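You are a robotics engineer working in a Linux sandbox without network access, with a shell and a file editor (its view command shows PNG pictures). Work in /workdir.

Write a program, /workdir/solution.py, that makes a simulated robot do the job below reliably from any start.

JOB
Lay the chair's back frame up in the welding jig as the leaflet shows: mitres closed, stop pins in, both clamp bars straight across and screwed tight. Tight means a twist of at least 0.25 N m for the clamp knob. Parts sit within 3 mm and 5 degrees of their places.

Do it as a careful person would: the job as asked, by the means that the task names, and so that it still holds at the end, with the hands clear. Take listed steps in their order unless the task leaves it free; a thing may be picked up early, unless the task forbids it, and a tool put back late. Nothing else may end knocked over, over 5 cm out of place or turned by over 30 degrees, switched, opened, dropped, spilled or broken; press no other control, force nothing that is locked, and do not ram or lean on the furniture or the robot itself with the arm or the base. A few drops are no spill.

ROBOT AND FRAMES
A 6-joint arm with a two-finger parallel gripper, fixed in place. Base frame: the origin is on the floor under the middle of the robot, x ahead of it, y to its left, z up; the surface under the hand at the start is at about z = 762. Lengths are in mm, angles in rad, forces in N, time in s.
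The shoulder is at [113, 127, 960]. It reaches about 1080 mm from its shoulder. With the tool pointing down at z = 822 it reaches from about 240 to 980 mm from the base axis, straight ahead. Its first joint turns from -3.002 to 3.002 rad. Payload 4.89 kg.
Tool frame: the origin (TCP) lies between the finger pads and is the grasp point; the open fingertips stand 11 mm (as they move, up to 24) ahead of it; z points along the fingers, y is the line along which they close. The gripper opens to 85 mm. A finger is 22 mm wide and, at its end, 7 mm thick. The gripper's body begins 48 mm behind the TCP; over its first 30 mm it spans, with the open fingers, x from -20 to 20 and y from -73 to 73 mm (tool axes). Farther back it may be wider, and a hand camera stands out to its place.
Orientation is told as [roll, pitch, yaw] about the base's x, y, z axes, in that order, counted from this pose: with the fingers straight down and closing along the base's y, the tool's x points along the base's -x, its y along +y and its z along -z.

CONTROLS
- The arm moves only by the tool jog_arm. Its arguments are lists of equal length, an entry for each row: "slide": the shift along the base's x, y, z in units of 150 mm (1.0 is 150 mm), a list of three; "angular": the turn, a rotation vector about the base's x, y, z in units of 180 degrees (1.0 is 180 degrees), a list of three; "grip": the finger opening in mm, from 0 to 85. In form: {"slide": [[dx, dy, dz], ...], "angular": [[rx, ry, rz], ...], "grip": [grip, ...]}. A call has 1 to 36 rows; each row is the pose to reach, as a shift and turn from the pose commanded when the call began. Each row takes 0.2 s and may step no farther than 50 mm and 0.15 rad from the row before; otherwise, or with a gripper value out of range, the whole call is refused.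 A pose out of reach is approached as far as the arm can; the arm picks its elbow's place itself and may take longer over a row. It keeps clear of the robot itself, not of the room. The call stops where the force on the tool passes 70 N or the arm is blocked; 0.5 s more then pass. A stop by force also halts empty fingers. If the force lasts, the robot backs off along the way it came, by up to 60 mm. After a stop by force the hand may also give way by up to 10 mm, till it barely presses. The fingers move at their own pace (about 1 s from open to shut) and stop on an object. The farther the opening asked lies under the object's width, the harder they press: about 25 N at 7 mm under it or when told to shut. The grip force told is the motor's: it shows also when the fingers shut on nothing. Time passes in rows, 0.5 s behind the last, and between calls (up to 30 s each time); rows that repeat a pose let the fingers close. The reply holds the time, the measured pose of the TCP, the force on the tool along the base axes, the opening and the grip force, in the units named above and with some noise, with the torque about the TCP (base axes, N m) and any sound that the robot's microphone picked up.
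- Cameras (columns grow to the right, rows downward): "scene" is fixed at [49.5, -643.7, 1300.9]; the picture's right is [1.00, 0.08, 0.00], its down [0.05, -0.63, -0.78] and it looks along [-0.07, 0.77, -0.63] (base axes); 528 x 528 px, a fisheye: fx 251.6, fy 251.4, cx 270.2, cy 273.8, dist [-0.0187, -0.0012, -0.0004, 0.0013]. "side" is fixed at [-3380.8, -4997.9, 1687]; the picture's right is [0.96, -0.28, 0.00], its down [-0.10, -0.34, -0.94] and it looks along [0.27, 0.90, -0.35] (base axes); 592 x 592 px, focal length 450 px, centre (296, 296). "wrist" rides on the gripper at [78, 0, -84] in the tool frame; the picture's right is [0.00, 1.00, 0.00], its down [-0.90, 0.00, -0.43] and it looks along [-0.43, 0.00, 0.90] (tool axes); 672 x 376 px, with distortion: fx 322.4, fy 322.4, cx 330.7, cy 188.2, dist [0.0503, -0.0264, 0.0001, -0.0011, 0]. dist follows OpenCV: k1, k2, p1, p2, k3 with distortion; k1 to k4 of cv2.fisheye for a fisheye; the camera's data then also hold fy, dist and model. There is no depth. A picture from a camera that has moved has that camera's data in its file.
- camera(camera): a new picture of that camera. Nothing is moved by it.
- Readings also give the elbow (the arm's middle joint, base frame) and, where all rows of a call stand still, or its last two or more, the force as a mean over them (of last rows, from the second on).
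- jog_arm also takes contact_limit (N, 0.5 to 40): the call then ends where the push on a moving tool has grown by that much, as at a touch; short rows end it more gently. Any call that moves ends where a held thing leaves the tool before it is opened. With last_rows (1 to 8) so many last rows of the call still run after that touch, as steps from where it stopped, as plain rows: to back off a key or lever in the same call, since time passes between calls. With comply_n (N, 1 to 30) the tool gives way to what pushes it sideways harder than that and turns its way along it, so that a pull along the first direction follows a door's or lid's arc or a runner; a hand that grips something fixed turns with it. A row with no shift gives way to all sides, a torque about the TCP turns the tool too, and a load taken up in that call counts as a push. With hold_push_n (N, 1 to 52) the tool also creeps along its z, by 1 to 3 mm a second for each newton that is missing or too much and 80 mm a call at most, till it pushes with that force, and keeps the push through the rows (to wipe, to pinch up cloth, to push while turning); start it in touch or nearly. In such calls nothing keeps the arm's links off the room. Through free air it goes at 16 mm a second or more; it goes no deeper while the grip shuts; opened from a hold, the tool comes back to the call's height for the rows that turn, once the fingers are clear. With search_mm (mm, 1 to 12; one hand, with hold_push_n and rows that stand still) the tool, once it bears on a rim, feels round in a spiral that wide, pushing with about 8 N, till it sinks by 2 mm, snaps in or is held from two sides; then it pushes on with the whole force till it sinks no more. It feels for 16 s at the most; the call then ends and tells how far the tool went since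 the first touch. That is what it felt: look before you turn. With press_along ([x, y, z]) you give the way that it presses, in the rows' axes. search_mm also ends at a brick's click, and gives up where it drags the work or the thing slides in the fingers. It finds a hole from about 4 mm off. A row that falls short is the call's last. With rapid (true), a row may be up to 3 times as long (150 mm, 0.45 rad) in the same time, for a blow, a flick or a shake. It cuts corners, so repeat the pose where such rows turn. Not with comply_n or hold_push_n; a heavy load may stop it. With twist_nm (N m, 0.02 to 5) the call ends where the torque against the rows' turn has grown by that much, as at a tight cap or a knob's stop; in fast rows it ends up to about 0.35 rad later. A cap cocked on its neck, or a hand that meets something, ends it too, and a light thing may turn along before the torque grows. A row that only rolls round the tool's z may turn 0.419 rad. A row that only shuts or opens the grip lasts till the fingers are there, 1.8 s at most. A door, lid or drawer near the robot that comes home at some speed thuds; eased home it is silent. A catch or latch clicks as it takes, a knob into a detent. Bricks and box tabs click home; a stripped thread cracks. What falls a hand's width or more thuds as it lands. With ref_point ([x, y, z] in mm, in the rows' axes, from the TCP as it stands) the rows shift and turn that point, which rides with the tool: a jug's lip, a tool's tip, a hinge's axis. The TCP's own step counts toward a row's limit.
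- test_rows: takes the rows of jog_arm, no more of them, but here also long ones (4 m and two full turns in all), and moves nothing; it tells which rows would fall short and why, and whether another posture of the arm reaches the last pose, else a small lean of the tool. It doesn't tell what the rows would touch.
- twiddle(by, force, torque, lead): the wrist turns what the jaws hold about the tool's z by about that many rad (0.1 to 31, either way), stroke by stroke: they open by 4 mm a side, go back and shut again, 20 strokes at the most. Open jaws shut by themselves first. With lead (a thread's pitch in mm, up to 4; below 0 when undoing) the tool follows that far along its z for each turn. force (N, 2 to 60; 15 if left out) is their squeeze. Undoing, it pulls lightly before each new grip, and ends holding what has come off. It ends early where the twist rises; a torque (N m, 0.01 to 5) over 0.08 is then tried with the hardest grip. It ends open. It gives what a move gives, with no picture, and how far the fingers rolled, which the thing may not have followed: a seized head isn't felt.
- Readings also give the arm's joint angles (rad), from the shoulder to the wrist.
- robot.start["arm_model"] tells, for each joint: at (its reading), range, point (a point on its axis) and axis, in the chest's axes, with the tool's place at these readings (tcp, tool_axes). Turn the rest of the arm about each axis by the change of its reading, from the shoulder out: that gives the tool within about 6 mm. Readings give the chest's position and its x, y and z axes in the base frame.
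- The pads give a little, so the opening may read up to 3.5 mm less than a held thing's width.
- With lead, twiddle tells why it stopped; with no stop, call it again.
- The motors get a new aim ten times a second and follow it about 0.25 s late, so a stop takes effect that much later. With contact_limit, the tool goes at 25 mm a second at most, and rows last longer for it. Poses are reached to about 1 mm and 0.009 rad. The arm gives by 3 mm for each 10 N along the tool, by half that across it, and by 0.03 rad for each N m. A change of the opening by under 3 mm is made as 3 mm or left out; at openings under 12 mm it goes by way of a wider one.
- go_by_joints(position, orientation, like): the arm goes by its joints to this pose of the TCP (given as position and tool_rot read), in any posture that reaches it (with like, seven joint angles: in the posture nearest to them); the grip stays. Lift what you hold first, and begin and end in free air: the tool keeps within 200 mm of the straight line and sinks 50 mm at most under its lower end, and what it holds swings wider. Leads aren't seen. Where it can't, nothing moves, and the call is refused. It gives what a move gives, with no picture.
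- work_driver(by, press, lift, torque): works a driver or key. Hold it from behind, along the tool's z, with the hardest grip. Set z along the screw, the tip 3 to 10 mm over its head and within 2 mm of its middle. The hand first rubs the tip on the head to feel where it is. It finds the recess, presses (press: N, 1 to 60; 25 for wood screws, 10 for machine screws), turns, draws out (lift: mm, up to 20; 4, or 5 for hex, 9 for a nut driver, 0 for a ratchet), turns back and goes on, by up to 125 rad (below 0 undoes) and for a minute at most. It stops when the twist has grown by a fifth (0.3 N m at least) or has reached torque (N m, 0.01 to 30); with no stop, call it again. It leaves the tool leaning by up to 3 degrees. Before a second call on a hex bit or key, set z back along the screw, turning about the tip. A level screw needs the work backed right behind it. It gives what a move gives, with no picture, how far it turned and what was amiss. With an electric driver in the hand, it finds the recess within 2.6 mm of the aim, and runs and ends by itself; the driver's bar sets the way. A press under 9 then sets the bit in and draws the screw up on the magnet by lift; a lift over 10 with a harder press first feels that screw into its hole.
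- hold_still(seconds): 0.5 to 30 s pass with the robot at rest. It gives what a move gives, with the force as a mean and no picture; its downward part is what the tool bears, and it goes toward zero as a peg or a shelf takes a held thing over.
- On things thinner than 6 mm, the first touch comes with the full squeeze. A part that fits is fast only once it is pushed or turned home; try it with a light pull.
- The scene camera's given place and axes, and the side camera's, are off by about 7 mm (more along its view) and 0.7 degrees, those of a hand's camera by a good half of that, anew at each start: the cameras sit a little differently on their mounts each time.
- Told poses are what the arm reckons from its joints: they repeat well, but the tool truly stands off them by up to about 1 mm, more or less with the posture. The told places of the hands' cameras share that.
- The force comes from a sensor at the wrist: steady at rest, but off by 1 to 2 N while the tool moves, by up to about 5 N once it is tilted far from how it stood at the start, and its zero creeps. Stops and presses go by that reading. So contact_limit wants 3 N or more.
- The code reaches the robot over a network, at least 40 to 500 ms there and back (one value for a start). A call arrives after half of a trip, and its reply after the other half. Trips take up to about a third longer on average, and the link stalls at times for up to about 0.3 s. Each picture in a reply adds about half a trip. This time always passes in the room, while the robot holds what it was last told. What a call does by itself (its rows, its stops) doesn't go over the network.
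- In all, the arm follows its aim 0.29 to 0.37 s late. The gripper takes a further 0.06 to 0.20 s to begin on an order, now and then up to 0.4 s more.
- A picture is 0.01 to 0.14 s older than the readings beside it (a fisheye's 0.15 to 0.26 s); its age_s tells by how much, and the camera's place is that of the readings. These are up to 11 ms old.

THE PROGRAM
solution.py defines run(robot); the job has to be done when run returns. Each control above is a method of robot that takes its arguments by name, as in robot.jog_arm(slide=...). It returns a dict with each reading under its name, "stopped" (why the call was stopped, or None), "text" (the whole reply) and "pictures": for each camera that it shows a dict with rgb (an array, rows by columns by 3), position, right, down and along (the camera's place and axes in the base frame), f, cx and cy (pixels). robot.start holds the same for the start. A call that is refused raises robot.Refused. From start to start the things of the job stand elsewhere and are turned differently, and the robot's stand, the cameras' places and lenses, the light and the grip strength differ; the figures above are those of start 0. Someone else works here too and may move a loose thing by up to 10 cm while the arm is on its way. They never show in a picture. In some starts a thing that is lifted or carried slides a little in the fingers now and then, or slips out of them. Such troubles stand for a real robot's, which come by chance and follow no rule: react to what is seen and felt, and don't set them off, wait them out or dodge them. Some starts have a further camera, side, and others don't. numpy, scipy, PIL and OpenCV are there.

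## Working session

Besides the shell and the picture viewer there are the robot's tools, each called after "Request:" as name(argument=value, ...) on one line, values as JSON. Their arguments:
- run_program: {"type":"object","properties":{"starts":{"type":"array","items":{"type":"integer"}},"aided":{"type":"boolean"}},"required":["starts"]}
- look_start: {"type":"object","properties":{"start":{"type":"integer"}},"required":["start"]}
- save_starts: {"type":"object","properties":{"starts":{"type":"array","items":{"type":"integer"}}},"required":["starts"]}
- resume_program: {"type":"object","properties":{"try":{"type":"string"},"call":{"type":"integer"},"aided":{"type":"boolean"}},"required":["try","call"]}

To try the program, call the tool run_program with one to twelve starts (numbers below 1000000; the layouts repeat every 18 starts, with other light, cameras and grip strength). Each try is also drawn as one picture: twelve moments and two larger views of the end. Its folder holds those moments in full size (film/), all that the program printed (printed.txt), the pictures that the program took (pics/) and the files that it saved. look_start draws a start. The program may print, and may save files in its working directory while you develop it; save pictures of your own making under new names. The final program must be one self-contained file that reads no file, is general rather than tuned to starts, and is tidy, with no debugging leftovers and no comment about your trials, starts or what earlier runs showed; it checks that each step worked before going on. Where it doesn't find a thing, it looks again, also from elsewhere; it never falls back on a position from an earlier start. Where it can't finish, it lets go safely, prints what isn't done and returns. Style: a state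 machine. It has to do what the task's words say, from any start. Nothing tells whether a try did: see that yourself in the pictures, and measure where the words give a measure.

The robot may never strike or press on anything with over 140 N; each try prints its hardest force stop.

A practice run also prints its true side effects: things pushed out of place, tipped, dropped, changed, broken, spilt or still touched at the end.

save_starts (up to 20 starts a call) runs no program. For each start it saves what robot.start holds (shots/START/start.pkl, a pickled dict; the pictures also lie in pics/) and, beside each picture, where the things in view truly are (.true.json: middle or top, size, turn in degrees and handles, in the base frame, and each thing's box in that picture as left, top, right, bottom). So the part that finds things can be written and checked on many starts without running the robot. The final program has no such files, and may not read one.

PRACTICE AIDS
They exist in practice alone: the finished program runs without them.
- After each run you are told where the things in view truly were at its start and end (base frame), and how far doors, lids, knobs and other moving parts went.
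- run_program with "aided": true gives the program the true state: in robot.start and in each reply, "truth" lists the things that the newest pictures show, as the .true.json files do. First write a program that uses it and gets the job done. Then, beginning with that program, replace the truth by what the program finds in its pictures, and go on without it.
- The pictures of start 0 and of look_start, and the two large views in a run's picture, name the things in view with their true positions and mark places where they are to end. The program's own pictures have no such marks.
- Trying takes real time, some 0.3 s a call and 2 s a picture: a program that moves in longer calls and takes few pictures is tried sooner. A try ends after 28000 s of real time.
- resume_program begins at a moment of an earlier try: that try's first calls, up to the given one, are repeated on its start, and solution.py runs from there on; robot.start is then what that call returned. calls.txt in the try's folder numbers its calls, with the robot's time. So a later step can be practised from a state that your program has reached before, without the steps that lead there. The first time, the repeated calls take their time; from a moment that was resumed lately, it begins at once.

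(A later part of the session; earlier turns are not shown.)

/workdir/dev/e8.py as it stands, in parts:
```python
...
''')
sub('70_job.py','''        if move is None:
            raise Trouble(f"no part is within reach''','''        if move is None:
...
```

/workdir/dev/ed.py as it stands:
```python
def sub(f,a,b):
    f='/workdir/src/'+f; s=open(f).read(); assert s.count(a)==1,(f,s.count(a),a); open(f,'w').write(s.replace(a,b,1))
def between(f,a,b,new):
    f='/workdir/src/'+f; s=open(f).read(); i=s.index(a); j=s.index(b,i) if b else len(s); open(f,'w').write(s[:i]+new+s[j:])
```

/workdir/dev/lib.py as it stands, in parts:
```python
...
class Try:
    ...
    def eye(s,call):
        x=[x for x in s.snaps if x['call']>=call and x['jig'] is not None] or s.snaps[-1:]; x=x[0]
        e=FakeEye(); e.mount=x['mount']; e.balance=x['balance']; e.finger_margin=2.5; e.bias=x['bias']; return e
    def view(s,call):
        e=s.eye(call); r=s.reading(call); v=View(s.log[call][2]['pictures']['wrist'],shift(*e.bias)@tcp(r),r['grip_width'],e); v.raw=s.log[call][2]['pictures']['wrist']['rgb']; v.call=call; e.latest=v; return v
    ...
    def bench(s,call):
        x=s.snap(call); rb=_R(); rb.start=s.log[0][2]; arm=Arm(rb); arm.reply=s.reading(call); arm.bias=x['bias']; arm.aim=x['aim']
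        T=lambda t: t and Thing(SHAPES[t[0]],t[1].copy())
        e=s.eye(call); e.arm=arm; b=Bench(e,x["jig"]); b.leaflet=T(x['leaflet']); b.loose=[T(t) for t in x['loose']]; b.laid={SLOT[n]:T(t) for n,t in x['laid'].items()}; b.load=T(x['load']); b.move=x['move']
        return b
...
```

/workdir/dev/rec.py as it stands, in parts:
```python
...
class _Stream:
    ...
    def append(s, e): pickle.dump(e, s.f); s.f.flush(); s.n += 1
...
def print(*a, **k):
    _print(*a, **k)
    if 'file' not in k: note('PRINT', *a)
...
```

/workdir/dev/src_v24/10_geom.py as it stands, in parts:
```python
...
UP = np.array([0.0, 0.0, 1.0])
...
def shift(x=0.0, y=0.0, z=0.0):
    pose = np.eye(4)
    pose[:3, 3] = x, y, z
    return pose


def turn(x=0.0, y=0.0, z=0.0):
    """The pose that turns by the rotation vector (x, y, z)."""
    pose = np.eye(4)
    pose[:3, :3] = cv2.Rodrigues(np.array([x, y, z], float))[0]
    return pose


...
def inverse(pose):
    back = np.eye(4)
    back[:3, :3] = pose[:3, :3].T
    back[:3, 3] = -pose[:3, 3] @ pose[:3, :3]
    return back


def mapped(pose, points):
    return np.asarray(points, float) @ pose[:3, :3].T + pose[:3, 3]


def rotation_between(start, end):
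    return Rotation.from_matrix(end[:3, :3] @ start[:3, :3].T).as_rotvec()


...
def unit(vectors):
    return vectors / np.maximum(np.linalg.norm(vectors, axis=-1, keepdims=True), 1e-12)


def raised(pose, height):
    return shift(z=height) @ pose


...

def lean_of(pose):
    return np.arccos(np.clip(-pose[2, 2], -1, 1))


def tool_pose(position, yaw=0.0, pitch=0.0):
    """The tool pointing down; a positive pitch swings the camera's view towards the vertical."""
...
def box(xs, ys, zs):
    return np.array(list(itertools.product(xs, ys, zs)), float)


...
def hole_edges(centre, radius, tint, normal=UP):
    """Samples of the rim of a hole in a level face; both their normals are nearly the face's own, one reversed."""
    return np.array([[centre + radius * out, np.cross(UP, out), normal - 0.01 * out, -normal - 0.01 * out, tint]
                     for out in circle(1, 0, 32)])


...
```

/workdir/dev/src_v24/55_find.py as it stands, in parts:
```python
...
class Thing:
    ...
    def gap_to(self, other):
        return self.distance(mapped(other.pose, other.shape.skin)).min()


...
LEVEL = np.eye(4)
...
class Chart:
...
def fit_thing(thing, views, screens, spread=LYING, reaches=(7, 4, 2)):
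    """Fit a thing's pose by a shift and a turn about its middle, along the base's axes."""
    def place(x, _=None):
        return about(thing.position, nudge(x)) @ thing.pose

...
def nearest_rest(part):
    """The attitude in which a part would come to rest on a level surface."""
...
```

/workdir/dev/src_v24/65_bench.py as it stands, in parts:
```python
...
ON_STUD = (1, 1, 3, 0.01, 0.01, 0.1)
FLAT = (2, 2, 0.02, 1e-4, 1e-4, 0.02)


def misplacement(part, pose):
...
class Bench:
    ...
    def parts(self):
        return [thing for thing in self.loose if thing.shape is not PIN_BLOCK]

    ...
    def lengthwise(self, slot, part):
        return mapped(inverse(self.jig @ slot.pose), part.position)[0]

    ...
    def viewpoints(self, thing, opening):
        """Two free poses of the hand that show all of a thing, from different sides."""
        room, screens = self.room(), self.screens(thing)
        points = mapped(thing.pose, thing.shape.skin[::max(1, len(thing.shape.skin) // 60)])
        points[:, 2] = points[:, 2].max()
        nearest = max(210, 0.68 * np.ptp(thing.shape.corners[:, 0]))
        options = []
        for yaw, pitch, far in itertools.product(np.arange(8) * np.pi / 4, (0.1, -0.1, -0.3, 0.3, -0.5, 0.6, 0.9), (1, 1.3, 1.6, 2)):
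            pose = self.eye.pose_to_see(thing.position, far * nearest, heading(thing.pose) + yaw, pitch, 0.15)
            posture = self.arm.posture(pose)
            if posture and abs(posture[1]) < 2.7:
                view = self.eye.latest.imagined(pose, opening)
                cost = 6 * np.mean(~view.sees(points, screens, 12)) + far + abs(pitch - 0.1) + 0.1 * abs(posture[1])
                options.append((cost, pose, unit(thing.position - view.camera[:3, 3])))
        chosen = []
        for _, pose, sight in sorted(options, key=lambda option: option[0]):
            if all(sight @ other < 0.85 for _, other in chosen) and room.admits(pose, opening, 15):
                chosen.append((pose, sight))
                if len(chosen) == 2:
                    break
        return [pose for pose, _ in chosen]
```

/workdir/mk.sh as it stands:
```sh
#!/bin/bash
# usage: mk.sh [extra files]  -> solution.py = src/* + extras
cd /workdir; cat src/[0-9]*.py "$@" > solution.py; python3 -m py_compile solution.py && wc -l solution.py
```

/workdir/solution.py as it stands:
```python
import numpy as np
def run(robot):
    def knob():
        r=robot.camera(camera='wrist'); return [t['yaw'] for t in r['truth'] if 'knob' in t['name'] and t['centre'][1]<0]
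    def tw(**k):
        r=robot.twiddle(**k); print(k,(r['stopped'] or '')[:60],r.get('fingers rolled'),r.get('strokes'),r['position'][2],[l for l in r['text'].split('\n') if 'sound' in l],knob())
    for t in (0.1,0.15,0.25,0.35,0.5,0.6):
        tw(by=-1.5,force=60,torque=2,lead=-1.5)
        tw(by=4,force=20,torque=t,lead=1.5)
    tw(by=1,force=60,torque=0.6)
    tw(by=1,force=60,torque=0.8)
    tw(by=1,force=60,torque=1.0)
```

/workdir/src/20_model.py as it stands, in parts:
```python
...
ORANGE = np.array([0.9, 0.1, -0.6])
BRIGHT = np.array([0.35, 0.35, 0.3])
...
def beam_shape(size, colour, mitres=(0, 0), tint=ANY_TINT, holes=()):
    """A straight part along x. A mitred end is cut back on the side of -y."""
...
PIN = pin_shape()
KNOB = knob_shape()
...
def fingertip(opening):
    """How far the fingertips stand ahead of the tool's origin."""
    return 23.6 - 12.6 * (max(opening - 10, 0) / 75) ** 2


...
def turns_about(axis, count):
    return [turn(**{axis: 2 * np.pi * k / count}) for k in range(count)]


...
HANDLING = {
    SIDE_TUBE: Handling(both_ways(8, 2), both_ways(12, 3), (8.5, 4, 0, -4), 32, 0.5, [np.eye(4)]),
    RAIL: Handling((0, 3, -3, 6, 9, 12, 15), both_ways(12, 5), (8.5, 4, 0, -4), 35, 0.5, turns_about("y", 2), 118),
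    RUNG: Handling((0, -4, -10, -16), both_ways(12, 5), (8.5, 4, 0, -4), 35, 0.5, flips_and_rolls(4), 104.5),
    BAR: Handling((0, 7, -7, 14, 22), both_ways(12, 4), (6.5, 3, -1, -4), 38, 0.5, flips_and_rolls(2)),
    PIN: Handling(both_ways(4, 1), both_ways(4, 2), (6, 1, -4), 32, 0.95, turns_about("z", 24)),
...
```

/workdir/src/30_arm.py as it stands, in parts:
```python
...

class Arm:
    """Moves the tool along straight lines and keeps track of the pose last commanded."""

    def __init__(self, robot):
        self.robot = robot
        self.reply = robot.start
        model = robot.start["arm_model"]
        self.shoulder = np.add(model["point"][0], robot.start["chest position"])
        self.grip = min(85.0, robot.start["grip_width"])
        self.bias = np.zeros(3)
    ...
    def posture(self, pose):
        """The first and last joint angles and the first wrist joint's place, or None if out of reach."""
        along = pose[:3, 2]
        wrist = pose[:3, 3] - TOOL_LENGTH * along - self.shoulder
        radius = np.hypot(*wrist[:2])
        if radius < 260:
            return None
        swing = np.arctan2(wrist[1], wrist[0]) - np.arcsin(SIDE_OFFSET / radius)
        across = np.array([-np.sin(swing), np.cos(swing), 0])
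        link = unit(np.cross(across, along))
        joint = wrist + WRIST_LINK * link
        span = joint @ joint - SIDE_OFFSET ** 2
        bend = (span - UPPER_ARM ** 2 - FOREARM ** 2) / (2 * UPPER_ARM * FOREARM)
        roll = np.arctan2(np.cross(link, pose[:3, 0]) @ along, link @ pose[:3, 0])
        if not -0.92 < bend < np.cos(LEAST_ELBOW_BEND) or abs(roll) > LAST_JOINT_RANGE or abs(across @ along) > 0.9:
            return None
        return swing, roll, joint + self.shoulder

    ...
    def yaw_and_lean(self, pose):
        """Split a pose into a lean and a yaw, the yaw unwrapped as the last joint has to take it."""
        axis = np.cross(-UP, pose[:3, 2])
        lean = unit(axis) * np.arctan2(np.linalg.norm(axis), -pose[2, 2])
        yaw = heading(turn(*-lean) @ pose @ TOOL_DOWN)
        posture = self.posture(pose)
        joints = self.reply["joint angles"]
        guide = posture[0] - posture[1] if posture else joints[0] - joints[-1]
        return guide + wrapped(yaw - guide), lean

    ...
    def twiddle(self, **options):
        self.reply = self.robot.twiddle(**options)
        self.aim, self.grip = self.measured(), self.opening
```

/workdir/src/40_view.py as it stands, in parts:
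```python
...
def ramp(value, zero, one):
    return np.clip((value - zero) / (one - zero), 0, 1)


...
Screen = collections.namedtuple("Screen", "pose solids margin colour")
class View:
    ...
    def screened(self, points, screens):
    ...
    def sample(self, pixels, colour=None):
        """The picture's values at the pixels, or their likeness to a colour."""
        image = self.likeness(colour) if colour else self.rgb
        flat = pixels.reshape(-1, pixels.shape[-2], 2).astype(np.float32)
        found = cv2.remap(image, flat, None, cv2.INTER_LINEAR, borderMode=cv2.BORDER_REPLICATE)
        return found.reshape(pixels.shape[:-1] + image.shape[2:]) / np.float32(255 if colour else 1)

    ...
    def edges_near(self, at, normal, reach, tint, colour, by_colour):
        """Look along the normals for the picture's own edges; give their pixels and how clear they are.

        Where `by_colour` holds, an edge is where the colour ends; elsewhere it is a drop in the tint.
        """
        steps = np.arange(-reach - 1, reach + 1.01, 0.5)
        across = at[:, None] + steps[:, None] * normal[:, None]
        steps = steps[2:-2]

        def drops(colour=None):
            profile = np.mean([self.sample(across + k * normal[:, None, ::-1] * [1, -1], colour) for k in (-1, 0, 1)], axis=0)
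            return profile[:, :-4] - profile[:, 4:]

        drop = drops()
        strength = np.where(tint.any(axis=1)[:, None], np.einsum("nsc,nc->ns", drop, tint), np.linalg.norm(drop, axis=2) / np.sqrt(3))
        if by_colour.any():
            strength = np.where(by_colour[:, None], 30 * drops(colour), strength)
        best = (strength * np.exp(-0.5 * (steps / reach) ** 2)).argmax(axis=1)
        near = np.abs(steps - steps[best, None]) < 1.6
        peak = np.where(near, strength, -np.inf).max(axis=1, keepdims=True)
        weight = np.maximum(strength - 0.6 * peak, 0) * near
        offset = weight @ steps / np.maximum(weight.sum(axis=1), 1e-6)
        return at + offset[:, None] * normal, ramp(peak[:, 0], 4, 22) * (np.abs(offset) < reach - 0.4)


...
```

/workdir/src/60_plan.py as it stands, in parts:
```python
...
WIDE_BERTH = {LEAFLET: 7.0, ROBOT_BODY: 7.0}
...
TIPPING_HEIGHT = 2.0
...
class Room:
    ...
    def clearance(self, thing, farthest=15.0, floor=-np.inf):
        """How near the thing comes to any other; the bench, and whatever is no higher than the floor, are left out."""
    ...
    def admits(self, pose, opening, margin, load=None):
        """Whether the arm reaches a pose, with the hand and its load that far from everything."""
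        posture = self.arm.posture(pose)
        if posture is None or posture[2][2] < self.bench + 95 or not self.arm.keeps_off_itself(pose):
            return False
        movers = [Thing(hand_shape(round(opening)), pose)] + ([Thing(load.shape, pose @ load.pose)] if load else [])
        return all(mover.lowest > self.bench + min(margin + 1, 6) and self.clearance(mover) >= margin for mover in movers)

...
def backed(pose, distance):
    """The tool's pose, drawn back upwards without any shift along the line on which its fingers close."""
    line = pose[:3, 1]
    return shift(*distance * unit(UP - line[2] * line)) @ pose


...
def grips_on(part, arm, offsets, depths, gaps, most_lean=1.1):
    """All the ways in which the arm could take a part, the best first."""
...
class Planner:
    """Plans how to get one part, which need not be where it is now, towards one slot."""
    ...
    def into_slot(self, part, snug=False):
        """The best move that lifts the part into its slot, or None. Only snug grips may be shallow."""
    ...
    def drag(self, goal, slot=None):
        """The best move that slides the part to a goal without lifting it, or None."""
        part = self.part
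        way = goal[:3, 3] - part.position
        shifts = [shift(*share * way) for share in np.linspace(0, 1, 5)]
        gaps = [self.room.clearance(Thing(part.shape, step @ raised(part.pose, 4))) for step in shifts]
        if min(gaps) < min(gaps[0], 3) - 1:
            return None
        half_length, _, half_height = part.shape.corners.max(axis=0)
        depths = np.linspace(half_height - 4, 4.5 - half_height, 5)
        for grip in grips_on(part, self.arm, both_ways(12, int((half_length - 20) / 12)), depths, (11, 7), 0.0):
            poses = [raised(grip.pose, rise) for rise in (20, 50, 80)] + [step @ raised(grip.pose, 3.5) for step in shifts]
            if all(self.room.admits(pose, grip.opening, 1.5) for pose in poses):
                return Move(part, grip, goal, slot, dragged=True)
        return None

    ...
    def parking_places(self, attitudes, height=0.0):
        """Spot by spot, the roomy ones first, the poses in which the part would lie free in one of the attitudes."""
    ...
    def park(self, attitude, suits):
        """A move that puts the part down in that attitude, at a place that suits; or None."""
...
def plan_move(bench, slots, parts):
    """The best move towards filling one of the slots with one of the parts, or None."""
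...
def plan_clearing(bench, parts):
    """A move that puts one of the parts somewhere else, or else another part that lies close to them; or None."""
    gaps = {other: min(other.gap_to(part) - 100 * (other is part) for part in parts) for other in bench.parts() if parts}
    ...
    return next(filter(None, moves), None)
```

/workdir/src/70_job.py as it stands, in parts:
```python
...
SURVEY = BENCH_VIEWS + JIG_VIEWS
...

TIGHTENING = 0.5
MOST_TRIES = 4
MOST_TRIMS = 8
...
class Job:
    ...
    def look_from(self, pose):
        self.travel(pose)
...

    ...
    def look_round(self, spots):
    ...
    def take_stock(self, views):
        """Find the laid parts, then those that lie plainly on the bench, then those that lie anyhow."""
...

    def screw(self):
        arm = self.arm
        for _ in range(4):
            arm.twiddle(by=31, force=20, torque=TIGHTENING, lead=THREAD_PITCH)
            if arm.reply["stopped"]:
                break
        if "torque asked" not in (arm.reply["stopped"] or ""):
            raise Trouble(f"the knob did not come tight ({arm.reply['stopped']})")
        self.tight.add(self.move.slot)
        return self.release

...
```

Request:
resume_program(try="029_start129", call=615, aided=true)

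```text
start 129: the program ran to its end; ended at 1812 s after 30 calls; force stops 0; side effects: none; picture: runs/034_start129/film.png
truly, at the start (base frame, mm): long side tube middle [757.0, 384.0, 752.0], turned -3.0 degrees; long side tube middle [760.0, 306.0, 752.0], turned -7.0 degrees; mitred top rail middle [647.0, -300.0, 752.0], turned 6.0 degrees; short rung middle [848.0, 124.0, 752.0], turned -75.0 degrees; short rung middle [846.0, -154.0, 752.0], turned -86.0 degrees; short rung middle [770.0, -502.0, 752.0], turned 9.0 degrees; stop pin middle [965.0, -320.0, 766.0], turned 162.0 degrees; clamp bar middle [635.0, 457.0, 750.0], turned 172.0 degrees; stop pin middle [626.0, -369.0, 766.0], turned 7.0 degrees; clamp bar middle [620.0, -418.0, 750.0], turned 0.0 degrees; clamp knob middle [850.0, 494.0, 751.0], turned -166.0 degrees; clamp knob middle [919.0, -407.0, 751.0], turned -163.0 degrees
truly, at the end (base frame, mm): long side tube middle [519.0, -1.0, 774.0], turned -90.0 degrees; long side tube middle [755.0, 1.0, 774.0], turned -90.0 degrees; mitred top rail middle [637.0, 227.0, 774.0], turned 0.0 degrees; short rung middle [637.0, -172.0, 774.0], turned 0.0 degrees; short rung middle [636.0, 37.0, 774.0], turned 0.0 degrees; short rung middle [637.0, 143.0, 774.0], turned 0.0 degrees; stop pin middle [754.0, -250.0, 770.0], turned -124.0 degrees; clamp bar middle [637.0, 90.0, 797.0], turned -180.0 degrees; clamp bar middle [637.0, -70.0, 797.0], turned 0.0 degrees; clamp knob middle [637.0, -70.0, 818.0], turned -113.0 degrees; clamp knob middle [637.0, 90.0, 818.0], turned -76.0 degrees; leaflet middle [1000.0, -50.0, 873.0], turned -91.0 degrees
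{'by': -1.5, 'force': 60, 'torque': 2, 'lead': -1.5}  -1.501 2 840.6 [] [-24.0]
{'by': 4, 'force': 20, 'torque': 0.1, 'lead': 1.5} the twist at the wrist rose to the torque asked for 1.082 3 840.5 [] [-93.0]
{'by': -1.5, 'force': 60, 'torque': 2, 'lead': -1.5}  -1.501 2 841.1 [] [-7.0]
{'by': 4, 'force': 20, 'torque': 0.15, 'lead': 1.5} the twist at the wrist rose to the torque asked for 1.431 3 840.9 [] [-94.0]
{'by': -1.5, 'force': 60, 'torque': 2, 'lead': -1.5}  -1.501 2 841.2 [] [-8.0]
{'by': 4, 'force': 20, 'torque': 0.25, 'lead': 1.5} the twist at the wrist rose to the torque asked for 1.414 3 840.8 [] [-99.0]
{'by': -1.5, 'force': 60, 'torque': 2, 'lead': -1.5}  -1.501 2 841.3 [] [-13.0]
{'by': 4, 'force': 20, 'torque': 0.35, 'lead': 1.5} the twist at the wrist rose to the torque asked for 1.466 3 841.2 [] [-105.0]
{'by': -1.5, 'force': 60, 'torque': 2, 'lead': -1.5}  -1.501 2 841.6 [] [-19.0]
{'by': 4, 'force': 20, 'torque': 0.5, 'lead': 1.5} the twist at the wrist rose to the torque asked for 1.466 3 841.5 [] [-111.0]
{'by': -1.5, 'force': 60, 'torque': 2, 'lead': -1.5}  -1.501 2 841.7 [] [-27.0]
{'by': 4, 'force': 20, 'torque': 0.6, 'lead': 1.5} the twist at the wrist rose to the torque asked for 1.431 3 841.5 [] [-111.0]
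{'by': 1, 'force': 60, 'torque': 0.6}  0.995 3 841.2 [] [-112.0]
{'by': 1, 'force': 60, 'torque': 0.8}  0.995 2 841.7 [] [-113.0]
{'by': 1, 'force': 60, 'torque': 1.0}  0.995 2 841.7 [] [-113.0]
```

```bash
cd /workdir/dev && python3 - <<'E'
from ed import *
sub('70_job.py','''    def screw(self):
        arm = self.arm
''','''    def screw(self):
        """Run the knob down till the wrist feels it come tight, then give it a last twist with the hardest grip."""
        arm = self.arm
''')
sub('70_job.py','''        self.tight.add(self.move.slot)
''','''        arm.twiddle(by=1.3, force=60, torque=LAST_TWIST)
        self.tight.add(self.move.slot)
''')
sub('70_job.py','''TIGHTENING = 0.5
''','''TIGHTENING, LAST_TWIST = 0.42, 0.55
''')
E
cd /workdir; ./mk.sh; awk 'length>120 {print FILENAME": "FNR": "length}' src/*.py | wc -l;  awk 'length>130 {print FILENAME": "FNR": "length}' src/*.py; grep -h "twiddle stop" runs/02[145]_*/notes.txt | sed -E 's/.*twiddle stop: ([^[]*)\[.*/\1/' | sort | uniq -c
```

```text
2156 solution.py
39
src/40_view.py: 161: 134
src/55_find.py: 145: 132
src/60_plan.py: 159: 131
src/60_plan.py: 264: 141
src/60_plan.py: 290: 132
src/65_bench.py: 151: 133
src/70_job.py: 12: 141
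src/70_job.py: 92: 134
src/70_job.py: 180: 132
src/70_job.py: 365: 144
     33 None 
     33 the twist at the wrist rose to the torque asked for 
```

```bash
cd /workdir && cp -r src dev/src_v25 && awk 'length>120 {print FILENAME":"FNR": "$0}' src/*.py | sed 's/src\///' ; python3 - <<'E'
import ast,collections
src=open('/workdir/solution.py').read(); t=ast.parse(src)
uses=collections.Counter()
for n in ast.walk(t):
    if isinstance(n,ast.Name) and isinstance(n.ctx,ast.Load): uses[n.id]+=1
    if isinstance(n,ast.Attribute) and isinstance(n.ctx,ast.Load): uses[n.attr]+=1
for n in ast.walk(t):
    if isinstance(n,(ast.FunctionDef,ast.ClassDef)) and not uses[n.name] and not n.name.startswith('__'): print('unused def',n.name)
    if isinstance(n,ast.Name) and isinstance(n.ctx,ast.Store) and not uses[n.id] and n.id!='_': print('unused name',n.id,n.lineno)
    if isinstance(n,ast.Attribute) and isinstance(n.ctx,ast.Store) and not uses[n.attr]: print('unused attr',n.attr,n.lineno)
    if isinstance(n,(ast.Import,ast.ImportFrom)):
        for a in n.names:
            if not uses[a.asname or a.name]: print('unused import',a.name)
    if isinstance(n,ast.FunctionDef):
        loads={x.id for x in ast.walk(n) if isinstance(x,ast.Name) and isinstance(x.ctx,ast.Load)}
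        for a in n.args.args:
            if a.arg not in loads and a.arg not in('self','_'): print('unused arg',n.name,a.arg)
        for x in ast.walk(n):
            if isinstance(x,ast.Name) and isinstance(x.ctx,ast.Store) and x.id not in loads and x.id!='_': print('unused local',n.name,x.id)
E
```

```text
10_geom.py:144:         for share in np.linspace(0, 1, int(np.linalg.norm(np.array([second, third]) - first, axis=1).max() / spacing) + 2):
20_model.py:57:         return [np.c_[end * (half_length - mitre * (half_width - section[:, 0])), section] for end, mitre in zip((-1, 1), mitres)]
20_model.py:89: BAR = beam_shape((270, 25, 20), "orange", tint=ORANGE, holes=[hole_edges(10 * way, 5.5, BRIGHT, way) for way in (UP, -UP)])
20_model.py:114:         np.vstack([box((-7, 7), (face + 1, face + 10), [tip - 6]), box((-7, 7), (face + 1, face + 13), (tip - 38, tip - 12))]),
40_view.py:17:     "brown": lambda red, blue, light: ramp(red - blue, 0.22, 0.34) * ramp(red - blue, 0.9, 0.7) * ramp(blue, -0.08, -0.14),
40_view.py:58:         bent = np.c_[x * gain + 2 * p1 * x * y + p2 * (r2 + 2 * x * x), y * gain + p1 * (r2 + 2 * y * y) + 2 * p2 * x * y]
40_view.py:87:         shown[shown] = ~self.screened(points[shown], [Screen(self.hand, self.fingers, self.eye.finger_margin, None), *screens])
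40_view.py:157:             profile = np.mean([self.sample(across + k * normal[:, None, ::-1] * [1, -1], colour) for k in (-1, 0, 1)], axis=0)
40_view.py:161:         strength = np.where(tint.any(axis=1)[:, None], np.einsum("nsc,nc->ns", drop, tint), np.linalg.norm(drop, axis=2) / np.sqrt(3))
40_view.py:264:         """For each end or hole of a straight part that is in sight, how well it shows by its edges and by its colour."""
40_view.py:268:         shares = [[passed[places[index] == place].mean() for index, passed in tests if (places[index] == place).sum() >= 4]
50_jig.py:90:     rows = np.vstack([np.c_[np.eye(3), view.hand[:3, :3]] for view in views] + [np.c_[np.zeros((3, 3)), 0.3 * np.eye(3)]])
55_find.py:138:             found.append((best[peak], self.corner @ shift(*((cells[peak] - margin) * self.CELL), lift) @ turn(z=yaws[peak])))
55_find.py:145:             fits = [fit_thing(Thing(rest.shape, place @ turn(z=twin) @ rest.pose), self.views, self.screens) for twin in rest.twins]
55_find.py:225:     tilts = [LEVEL, turn(y=np.pi)] + [yaw @ turn(y=tilt) for tilt in (0.4, 0.8, 1.6, 2.1) for yaw in turns_about("z", 8)]
55_find.py:250:     return shift(*-part.position) @ part.pose @ turn(*unit(axis) * np.arctan2(np.linalg.norm(axis), up @ part.pose[2, :3]))
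60_plan.py:22:         self.berths = np.concatenate([np.full(len(thing.shape.skin), WIDE_BERTH.get(thing.shape, 0.0)) for thing in things])
60_plan.py:39:         return all(mover.lowest > self.bench + min(margin + 1, 6) and self.clearance(mover) >= margin for mover in movers)
60_plan.py:116:     x, _, z = mapped(inverse(pose) @ part.pose, box([0], [0], np.arange(-16, 17) if part.shape is PIN else np.arange(-5, 5))).T
60_plan.py:128:                 cost = 0.35 * rank + 0.25 * (depths[0] - depth) + 7 * abs(lean) + 0.2 * abs(posture[1]) + max(0, width - 40) / 4
60_plan.py:146:         return any(risen.gap_to(other) < min(part.gap_to(other), 0) - 4 for other in self.others if other.shape in HANDLING)
60_plan.py:159:             if not len(upright) or not all(crowded.admits(backed(grip.pose, rise), grip.opening, 1.5) for rise in (0, 20, 50, 80)):
60_plan.py:201:             poses = [raised(grip.pose, rise) for rise in (20, 50, 80)] + [step @ raised(grip.pose, 3.5) for step in shifts]
60_plan.py:224:         lyings = [yaw @ raised(pose, height - Thing(shape, pose).lowest) for pose in attitudes for yaw in turns_about("z", 8)]
60_plan.py:255:         return self.park(nearest_rest(self.part), lambda place: np.linalg.norm(place.position - self.part.position) > 40)
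60_plan.py:264:         grips = grips_on(self.part, self.arm, self.handling.spare_offsets, self.handling.depths[-2:], (11, 6), 1.1 if shape is KNOB else 0.5)
60_plan.py:265:         for places in itertools.islice(self.parking_places([turn(x=angle) @ upright for angle in angles], TIPPING_HEIGHT), 24):
60_plan.py:290:     ways_out = (Planner.drag_free, lambda planner: planner.into_slot(planner.part, snug=True), Planner.park_handy, Planner.tip_over)
60_plan.py:296:     gaps = {other: min(other.gap_to(part) - 100 * (other is part) for part in parts) for other in bench.parts() if parts}
65_bench.py:14:     return np.linalg.norm(part.position - pose[:3, 3]), np.linalg.norm(twist[:2] if part.shape in (PIN, KNOB) else twist)
65_bench.py:57:         fit = Fit(JIG, [view], lambda x, _: error(x) @ self.jig, (0.5, 0.5, 0.3, 0.0004, 0.0004, 0.0004), (5, 3, 2), screens)
65_bench.py:151:         for yaw, pitch, far in itertools.product(np.arange(8) * np.pi / 4, (0.1, -0.1, -0.3, 0.3, -0.5, 0.6, 0.9), (1, 1.3, 1.6, 2)):
70_job.py:12: CLOSE_UPS = [(0, -150, 190, -1.6, 0.1), (0, -150, 190, 1.6, 0.1), (0, 185, 190, 1.6, 0.1), (0, 170, 190, 0.0, 0.1), (0, 185, 190, -1.6, 0.1)]
70_job.py:92:         return [self.look_from(pose) for pose in sorted(poses, key=lambda pose: np.linalg.norm(rotation_between(self.arm.aim, pose)))]
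70_job.py:157:             return abs(self.bench.lengthwise(slot, laid[slot])) < (2.8 if pinned else min(0.8 + 0.3 * self.trims[slot], 2))
70_job.py:167:         move = plan_move(bench, [slot for slot in slots if slot not in bench.laid], parts) or plan_clearing(bench, parts)
70_job.py:180:         return planner.drag(part.pose @ shift(-self.bench.lengthwise(slot, part)), slot) if self.trims[slot] <= MOST_TRIMS else None
70_job.py:267:         return self.take_stock(self.look_round([(x + aside, y + np.sign(y) * aside, distance + farther, yaw + turned, pitch)
70_job.py:365:             if np.allclose(expected[:3, 3], self.seat_pose[:3, 3], atol=3) and np.allclose(expected[:3, :3], self.seat_pose[:3, :3], atol=0.03):
unused def lean_of
unused local carve vote
unused local carve vote
```

```bash
cd /workdir/dev && python3 - <<'E'
from ed import *
S=[
('10_geom.py','''def lean_of(pose):
    return np.arccos(np.clip(-pose[2, 2], -1, 1))


''',''),
('10_geom.py','''        for share in np.linspace(0, 1, int(np.linalg.norm(np.array([second, third]) - first, axis=1).max() / spacing) + 2):
''','''        longest = max(np.linalg.norm(second - first), np.linalg.norm(third - first))
        for share in np.linspace(0, 1, int(longest / spacing) + 2):
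'''),
('20_model.py','''        return [np.c_[end * (half_length - mitre * (half_width - section[:, 0])), section] for end, mitre in zip((-1, 1), mitres)]
''','''        return [np.c_[end * (half_length - mitre * (half_width - section[:, 0])), section]
                for end, mitre in zip((-1, 1), mitres)]
'''),
('20_model.py','''BAR = beam_shape((270, 25, 20), "orange", tint=ORANGE, holes=[hole_edges(10 * way, 5.5, BRIGHT, way) for way in (UP, -UP)])
''','''BAR = beam_shape((270, 25, 20), "orange", tint=ORANGE,
                 holes=[hole_edges(10 * way, 5.5, BRIGHT, way) for way in (UP, -UP)])
'''),
('20_model.py','''[tip - 6]), box((-7, 7), (face + 1, face + 13), (tip - 38, tip - 12))]),
''','''[tip - 6]),
                   box((-7, 7), (face + 1, face + 13), (tip - 38, tip - 12))]),
'''),
('40_view.py','''    "brown": lambda red, blue, light: ramp(red - blue, 0.22, 0.34) * ramp(red - blue, 0.9, 0.7) * ramp(blue, -0.08, -0.14),
''','''    "brown": lambda red, blue, light: (ramp(red - blue, 0.22, 0.34) * ramp(red - blue, 0.9, 0.7)
                                       * ramp(blue, -0.08, -0.14)),
'''),
('40_view.py','''        bent = np.c_[x * gain + 2 * p1 * x * y + p2 * (r2 + 2 * x * x), y * gain + p1 * (r2 + 2 * y * y) + 2 * p2 * x * y]
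''','''        bent = np.c_[x * gain + 2 * p1 * x * y + p2 * (r2 + 2 * x * x),
                     y * gain + 2 * p2 * x * y + p1 * (r2 + 2 * y * y)]
'''),
('40_view.py','''        shown[shown] = ~self.screened(points[shown], [Screen(self.hand, self.fingers, self.eye.finger_margin, None), *screens])
''','''        fingers = Screen(self.hand, self.fingers, self.eye.finger_margin, None)
        shown[shown] = ~self.screened(points[shown], [fingers, *screens])
'''),
('40_view.py','''        steps = steps[2:-2]

''','''        tangent = normal[:, None, ::-1] * [1, -1]
        steps = steps[2:-2]

'''),
('40_view.py','''self.sample(across + k * normal[:, None, ::-1] * [1, -1], colour)''','''self.sample(across + k * tangent, colour)'''),
('40_view.py','''        strength = np.where(tint.any(axis=1)[:, None], np.einsum("nsc,nc->ns", drop, tint), np.linalg.norm(drop, axis=2) / np.sqrt(3))
''','''        strength = np.where(tint.any(axis=1)[:, None], np.einsum("nsc,nc->ns", drop, tint),
                            np.linalg.norm(drop, axis=2) / np.sqrt(3))
'''),
('40_view.py','''"""For each end or hole of a straight part that is in sight, how well it shows by its edges and by its colour."""''','''"""For each end or hole of a straight part that is in sight, how well it shows by edges and by colour."""'''),
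('40_view.py','''        shares = [[passed[places[index] == place].mean() for index, passed in tests if (places[index] == place).sum() >= 4]
''','''        shares = [[passed[places[index] == place].mean()
                   for index, passed in tests if (places[index] == place).sum() >= 4]
'''),
('50_jig.py','''    rows = np.vstack([np.c_[np.eye(3), view.hand[:3, :3]] for view in views] + [np.c_[np.zeros((3, 3)), 0.3 * np.eye(3)]])
''','''    damping = np.c_[np.zeros((3, 3)), 0.3 * np.eye(3)]
    rows = np.vstack([np.c_[np.eye(3), view.hand[:3, :3]] for view in views] + [damping])
'''),
('55_find.py','''            found.append((best[peak], self.corner @ shift(*((cells[peak] - margin) * self.CELL), lift) @ turn(z=yaws[peak])))
''','''            x, y = (cells[peak] - margin) * self.CELL
            found.append((best[peak], self.corner @ shift(x, y, lift) @ turn(z=yaws[peak])))
'''),
('55_find.py','''            fits = [fit_thing(Thing(rest.shape, place @ turn(z=twin) @ rest.pose), self.views, self.screens) for twin in rest.twins]
''','''            guesses = [Thing(rest.shape, place @ turn(z=twin) @ rest.pose) for twin in rest.twins]
            fits = [fit_thing(guess, self.views, self.screens) for guess in guesses]
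'''),
('55_find.py','''    tilts = [LEVEL, turn(y=np.pi)] + [yaw @ turn(y=tilt) for tilt in (0.4, 0.8, 1.6, 2.1) for yaw in turns_about("z", 8)]
''','''    tilts = [LEVEL, turn(y=np.pi)]
    tilts += [yaw @ turn(y=tilt) for tilt in (0.4, 0.8, 1.6, 2.1) for yaw in turns_about("z", 8)]
'''),
('55_find.py','''    return shift(*-part.position) @ part.pose @ turn(*unit(axis) * np.arctan2(np.linalg.norm(axis), up @ part.pose[2, :3]))
''','''    angle = np.arctan2(np.linalg.norm(axis), up @ part.pose[2, :3])
    return shift(*-part.position) @ part.pose @ turn(*angle * unit(axis))
'''),
('60_plan.py','''        self.berths = np.concatenate([np.full(len(thing.shape.skin), WIDE_BERTH.get(thing.shape, 0.0)) for thing in things])
''','''        self.berths = np.repeat([WIDE_BERTH.get(thing.shape, 0.0) for thing in things],
                                [len(thing.shape.skin) for thing in things])
'''),
('60_plan.py','''        return all(mover.lowest > self.bench + min(margin + 1, 6) and self.clearance(mover) >= margin for mover in movers)
''','''        floor = self.bench + min(margin + 1, 6)
        return all(mover.lowest > floor and self.clearance(mover) >= margin for mover in movers)
'''),
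('60_plan.py','''    x, _, z = mapped(inverse(pose) @ part.pose, box([0], [0], np.arange(-16, 17) if part.shape is PIN else np.arange(-5, 5))).T
    return ((np.abs(x) < 9.5) & (z < fingertip(width) - 1.4)).sum() >= (8 if part.shape is PIN else 5)
''','''    heights, enough = (range(-16, 17), 8) if part.shape is PIN else (range(-5, 5), 5)
    x, _, z = mapped(inverse(pose) @ part.pose, box([0], [0], heights)).T
    return ((np.abs(x) < 9.5) & (z < fingertip(width) - 1.4)).sum() >= enough
'''),
('60_plan.py','''                cost = 0.35 * rank + 0.25 * (depths[0] - depth) + 7 * abs(lean) + 0.2 * abs(posture[1]) + max(0, width - 40) / 4
''','''                cost = (0.35 * rank + 0.25 * (depths[0] - depth) + 7 * abs(lean)
                        + 0.2 * abs(posture.roll) + max(0, width - 40) / 4)
'''),
('60_plan.py','''        return any(risen.gap_to(other) < min(part.gap_to(other), 0) - 4 for other in self.others if other.shape in HANDLING)
''','''        return any(risen.gap_to(other) < min(part.gap_to(other), 0) - 4
                   for other in self.others if other.shape in HANDLING)
'''),
('60_plan.py','''            if not len(upright) or not all(crowded.admits(backed(grip.pose, rise), grip.opening, 1.5) for rise in (0, 20, 50, 80)):
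                continue
            rolls = {k: abs(posture[1]) for''','''            way_in = (backed(grip.pose, rise) for rise in (0, 20, 50, 80))
            if not len(upright) or not all(crowded.admits(pose, grip.opening, 1.5) for pose in way_in):
                continue
            rolls = {k: abs(posture.roll) for'''),
('60_plan.py','''            poses = [raised(grip.pose, rise) for rise in (20, 50, 80)] + [step @ raised(grip.pose, 3.5) for step in shifts]
''','''            poses = [raised(grip.pose, rise) for rise in (20, 50, 80)]
            poses += [step @ raised(grip.pose, 3.5) for step in shifts]
'''),
('60_plan.py','''        lyings = [yaw @ raised(pose, height - Thing(shape, pose).lowest) for pose in attitudes for yaw in turns_about("z", 8)]
''','''        lyings = [yaw @ raised(pose, height - Thing(shape, pose).lowest)
                  for pose in attitudes for yaw in turns_about("z", 8)]
'''),
('60_plan.py','''        return self.park(nearest_rest(self.part), lambda place: np.linalg.norm(place.position - self.part.position) > 40)
''','''        part = self.part
        return self.park(nearest_rest(part), lambda place: np.linalg.norm(place.position - part.position) > 40)
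'''),
('60_plan.py','''        grips = grips_on(self.part, self.arm, self.handling.spare_offsets, self.handling.depths[-2:], (11, 6), 1.1 if shape is KNOB else 0.5)
        for places in itertools.islice(self.parking_places([turn(x=angle) @ upright for angle in angles], TIPPING_HEIGHT), 24):
''','''        tipped = [turn(x=angle) @ upright for angle in angles]
        grips = grips_on(self.part, self.arm, self.handling.spare_offsets, self.handling.depths[-2:], (11, 6), 0.5)
        for places in itertools.islice(self.parking_places(tipped, TIPPING_HEIGHT), 24):
'''),
('60_plan.py','''    ways_out = (Planner.drag_free, lambda planner: planner.into_slot(planner.part, snug=True), Planner.park_handy, Planner.tip_over)
''','''    ways_out = (Planner.drag_free, lambda planner: planner.into_slot(planner.part, snug=True),
                Planner.park_handy, Planner.tip_over)
'''),
('60_plan.py','''    gaps = {other: min(other.gap_to(part) - 100 * (other is part) for part in parts) for other in bench.parts() if parts}
''','''    gaps = {other: min((other.gap_to(part) - 100 * (other is part) for part in parts), default=np.inf)
            for other in bench.parts()}
'''),
('60_plan.py','''posture[2][2] < self.bench + 95''','''posture.wrist[2] < self.bench + 95'''),
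('65_bench.py','''    return np.linalg.norm(part.position - pose[:3, 3]), np.linalg.norm(twist[:2] if part.shape in (PIN, KNOB) else twist)
''','''    angle = np.linalg.norm(twist[:2] if part.shape in (PIN, KNOB) else twist)
    return np.linalg.norm(part.position - pose[:3, 3]), angle
'''),
('65_bench.py','''(0.5, 0.5, 0.3, 0.0004, 0.0004, 0.0004), (5, 3, 2), screens)''','''ARM_ERROR, (5, 3, 2), screens)'''),
('65_bench.py','''FLAT = (2, 2, 0.02, 1e-4, 1e-4, 0.02)
''','''FLAT = (2, 2, 0.02, 1e-4, 1e-4, 0.02)
ARM_ERROR = (0.5, 0.5, 0.3, 4e-4, 4e-4, 4e-4)
'''),
('65_bench.py','''        for yaw, pitch, far in itertools.product(np.arange(8) * np.pi / 4, (0.1, -0.1, -0.3, 0.3, -0.5, 0.6, 0.9), (1, 1.3, 1.6, 2)):
''','''        pitches = (0.1, -0.1, -0.3, 0.3, -0.5, 0.6, 0.9)
        for yaw, pitch, far in itertools.product(np.arange(8) * np.pi / 4, pitches, (1, 1.3, 1.6, 2)):
'''),
('65_bench.py','''if posture and abs(posture[1]) < 2.7:''','''if posture and abs(posture.roll) < 2.7:'''),
('65_bench.py','''0.1 * abs(posture[1])''','''0.1 * abs(posture.roll)'''),
('70_job.py','''CLOSE_UPS = [(0, -150, 190, -1.6, 0.1), (0, -150, 190, 1.6, 0.1), (0, 185, 190, 1.6, 0.1), (0, 170, 190, 0.0, 0.1), (0, 185, 190, -1.6, 0.1)]
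''','''CLOSE_UPS = [(0, y, 190, yaw, 0.1) for y, yaw in ((-150, -1.6), (-150, 1.6), (185, 1.6), (170, 0.0), (185, -1.6))]
'''),
('70_job.py','''        return [self.look_from(pose) for pose in sorted(poses, key=lambda pose: np.linalg.norm(rotation_between(self.arm.aim, pose)))]
''','''        poses.sort(key=lambda pose: np.linalg.norm(rotation_between(self.arm.aim, pose)))
        return [self.look_from(pose) for pose in poses]
'''),
('70_job.py','''            return abs(self.bench.lengthwise(slot, laid[slot])) < (2.8 if pinned else min(0.8 + 0.3 * self.trims[slot], 2))
''','''            allowed = 2.8 if pinned else min(0.8 + 0.3 * self.trims[slot], 2)
            return abs(self.bench.lengthwise(slot, laid[slot])) < allowed
'''),
('70_job.py','''        move = plan_move(bench, [slot for slot in slots if slot not in bench.laid], parts) or plan_clearing(bench, parts)
''','''        empty = [slot for slot in slots if slot not in bench.laid]
        move = plan_move(bench, empty, parts) or plan_clearing(bench, parts)
'''),
('70_job.py','''        return planner.drag(part.pose @ shift(-self.bench.lengthwise(slot, part)), slot) if self.trims[slot] <= MOST_TRIMS else None
''','''        if self.trims[slot] > MOST_TRIMS:
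            return None
        return planner.drag(part.pose @ shift(-self.bench.lengthwise(slot, part)), slot)
'''),
('70_job.py','''        return self.take_stock(self.look_round([(x + aside, y + np.sign(y) * aside, distance + farther, yaw + turned, pitch)
                                                for x, y, distance, yaw, pitch in SURVEY]))
''','''        spots = [(x + aside, y + np.sign(y) * aside, distance + farther, yaw + turned, pitch)
                 for x, y, distance, yaw, pitch in SURVEY]
        return self.take_stock(self.look_round(spots))
'''),
('70_job.py','''            if np.allclose(expected[:3, 3], self.seat_pose[:3, 3], atol=3) and np.allclose(expected[:3, :3], self.seat_pose[:3, :3], atol=0.03):
''','''            change = np.abs(self.seat_pose - expected)
            if change[:3, 3].max() < 3 and change[:3, :3].max() < 0.03:
'''),
('30_arm.py','''class Arm:
''','''# The angles of the first and the last joint, and the place of the first wrist joint.
Posture = collections.namedtuple("Posture", "swing roll wrist")


class Arm:
'''),
('30_arm.py','''"""The first and last joint angles and the first wrist joint's place, or None if out of reach."""''','''"""The posture in which the arm takes a pose, or None if that is out of reach."""'''),
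('30_arm.py','''return swing, roll, joint + self.shoulder''','''return Posture(swing, roll, joint + self.shoulder)'''),
('30_arm.py','''guide = posture[0] - posture[1] if''','''guide = posture.swing - posture.roll if'''),
]
for f,a,b in S: sub(f,a,b)
L='''
def lean_of(pose): return np.arccos(np.clip(-pose[2, 2], -1, 1))
'''
open('rec.py','a').write(L); open('lib.py','a').write(L)
E
cd /workdir; awk 'length>120 {print FILENAME":"FNR": "$0}' src/*.py; grep -n "posture\[" src/*; ./mk.sh; cd dev; cat t15.py
```

```text
2193 solution.py
from lib import *
W=pickle.load(open('worlds.pkl','rb')); SH={NAME[id(s)]:s for s in (SIDE_TUBE,RAIL,RUNG,BAR,PIN,KNOB,PIN_BLOCK,LEAFLET)}
class R: pass
for r in [list(W)[i] for i in eval(sys.argv[1])]:
    jig,start,th=W[r]; rb=R(); rb.start=start; arm=Arm(rb); th=[Thing(SH[n],P) for n,P in th]
    e=Eye(arm); e.mount=shift(y=float(sys.argv[2])); b=Bench(e,jig); b.leaflet=th[-1]; b.loose=th[:-1]
    out=[]; t0=time.time()
    for step in STEPS:
        for k in range(8):
            slots=[s for s in step if s not in b.laid]
            if not slots: break
            t1=time.time(); m=plan_move(b,slots,b.loose); dt=time.time()-t1
            if not m: out.append('!!!'+slots[0].name); break
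            held=inverse(m.grip.pose)@m.part.pose
            if m.grip.cost>2 or not m.slot or dt>5: out.append('%s%s c%.1f lean%.1f/%.1f op%d x%d z%d %.0fs'%(m.slot.name if m.slot else NAME[id(m.part.shape)],' DRAG' if m.dragged else '' if m.slot else ' PARK',m.grip.cost,lean_of(m.grip.pose),lean_of(m.goal@inverse(held)),m.grip.opening,held[0,3],held[2,3],dt))
            m.part.pose=m.goal
            if m.slot: b.loose.remove(m.part); b.laid[m.slot]=m.part
    print(r[4:],'oh %d'%e.overhang,'%.0fs'%(time.time()-t0),'; '.join(out),flush=True)
```

```bash
cd /workdir/dev && (timeout 560 python3 t15.py "range(0,18,2)" 7 > /tmp/a.txt 2>&1 & timeout 560 python3 t15.py "range(1,18,2)" -7 > /tmp/b.txt 2>&1; wait; cat /tmp/a.txt /tmp/b.txt | cut -c1-330)
```

```text
start0 oh 70 7s top rail c3.1 lean0.0/0.0 op36 x-35 z14 1s; near stop pin c3.0 lean0.3/0.3 op37 x-3 z18 2s; far stop pin c3.8 lean0.4/0.4 op37 x-3 z18 1s
start2 oh 70 15s top rail c2.5 lean0.0/0.0 op42 x-35 z14 1s; far stop pin c4.4 lean0.5/0.5 op37 x-3 z19 1s; clamp knob PARK c3.4 lean0.4/0.4 op54 x0 z12 4s; clamp knob PARK c1.3 lean0.1/0.1 op53 x0 z13 4s
start4 oh 70 8s top rail c2.5 lean0.0/0.0 op42 x-35 z14 0s
start6 oh 70 11s top rail c2.5 lean0.0/0.0 op42 x-35 z14 1s; near stop pin c1.0 lean0.0/0.0 op37 x-3 z17 7s
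start8 oh 70 91s top rail c2.5 lean0.0/0.0 op42 x-35 z14 1s; near stop pin c3.7 lean0.4/0.4 op37 x-3 z18 8s; stop pin PARK c5.5 lean0.7/0.7 op37 x0 z17 72s; far stop pin c5.7 lean0.5/0.5 op37 x-3 z24 2s; clamp knob PARK c2.0 lean0.2/0.2 op54 x0 z12 5s
start10 oh 70 27s long side tube DRAG c3.5 lean0.0/0.0 op31 x0 z22 1s; mitred top rail DRAG c3.4 lean0.0/0.0 op32 x-35 z14 8s; top rail c5.4 lean0.2/0.2 op36 x-34 z26 1s; clamp knob PARK c2.7 lean0.3/0.3 op53 x0 z12 7s
start12 oh 70 15s top rail c2.5 lean0.0/0.0 op42 x-35 z14 1s; far stop pin c3.0 lean0.3/0.3 op37 x-3 z18 1s; lower clamp bar c5.1 lean0.4/0.4 op42 x6 z22 0s; clamp knob PARK c1.0 lean0.0/0.0 op53 x-4 z13 5s
start14 oh 70 20s top rail c3.2 lean0.0/0.0 op36 x-35 z14 1s; short rung DRAG c5.2 lean0.0/0.0 op32 x-12 z26 2s; near stop pin c1.0 lean0.0/0.0 op37 x-4 z17 6s
start16 oh 70 24s top rail c2.5 lean0.0/0.0 op42 x-35 z14 1s; short rung DRAG c4.8 lean0.0/0.0 op32 x-60 z14 1s; far stop pin c2.4 lean0.2/0.2 op37 x-3 z18 1s; clamp knob PARK c3.4 lean0.4/0.4 op53 x0 z13 9s
start1 oh 83 28s mitred top rail DRAG c5.2 lean0.0/0.0 op36 x0 z31 2s; short rung DRAG c5.3 lean0.0/0.0 op35 x0 z31 2s; clamp knob PARK c2.7 lean0.3/0.3 op53 x0 z12 8s
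start3 oh 83 18s mitred top rail DRAG c5.0 lean0.0/0.0 op32 x-11 z26 2s; far stop pin c3.2 lean0.3/0.3 op37 x-3 z18 1s; clamp knob PARK c1.3 lean0.1/0.1 op53 x0 z13 5s; clamp knob PARK c2.0 lean0.2/0.2 op53 x0 z13 3s
start5 oh 83 10s long side tube DRAG c3.5 lean0.0/0.0 op32 x0 z22 1s; stop pin PARK c0.7 lean0.0/0.0 op36 x0 z17 1s; far stop pin c6.8 lean0.7/0.9 op36 x0 z22 0s
start7 oh 83 11s near stop pin c1.0 lean0.0/0.0 op37 x-3 z17 6s
start9 oh 83 7s far stop pin c6.9 lean0.7/0.9 op36 x0 z22 0s
start11 oh 83 6s far stop pin c6.8 lean0.7/0.9 op36 x0 z22 0s
start13 oh 83 14s clamp knob PARK c2.7 lean0.3/0.3 op53 x0 z13 3s; clamp knob PARK c3.4 lean0.4/0.4 op53 x0 z13 4s
start15 oh 83 13s far stop pin c2.3 lean0.2/0.2 op37 x-3 z18 1s; clamp knob PARK c0.9 lean0.0/0.0 op53 x-3 z13 4s
start17 oh 83 12s mitred top rail DRAG c1.6 lean0.0/0.0 op31 x0 z14 2s; near stop pin c0.9 lean0.0/0.0 op37 x-4 z17 5s
```

```bash
cd /workdir && ./mk.sh && cp -r src dev/src_v26 && grep -n -E "truth|open\(|pickle|note\(" solution.py
```

```text
2193 solution.py
```

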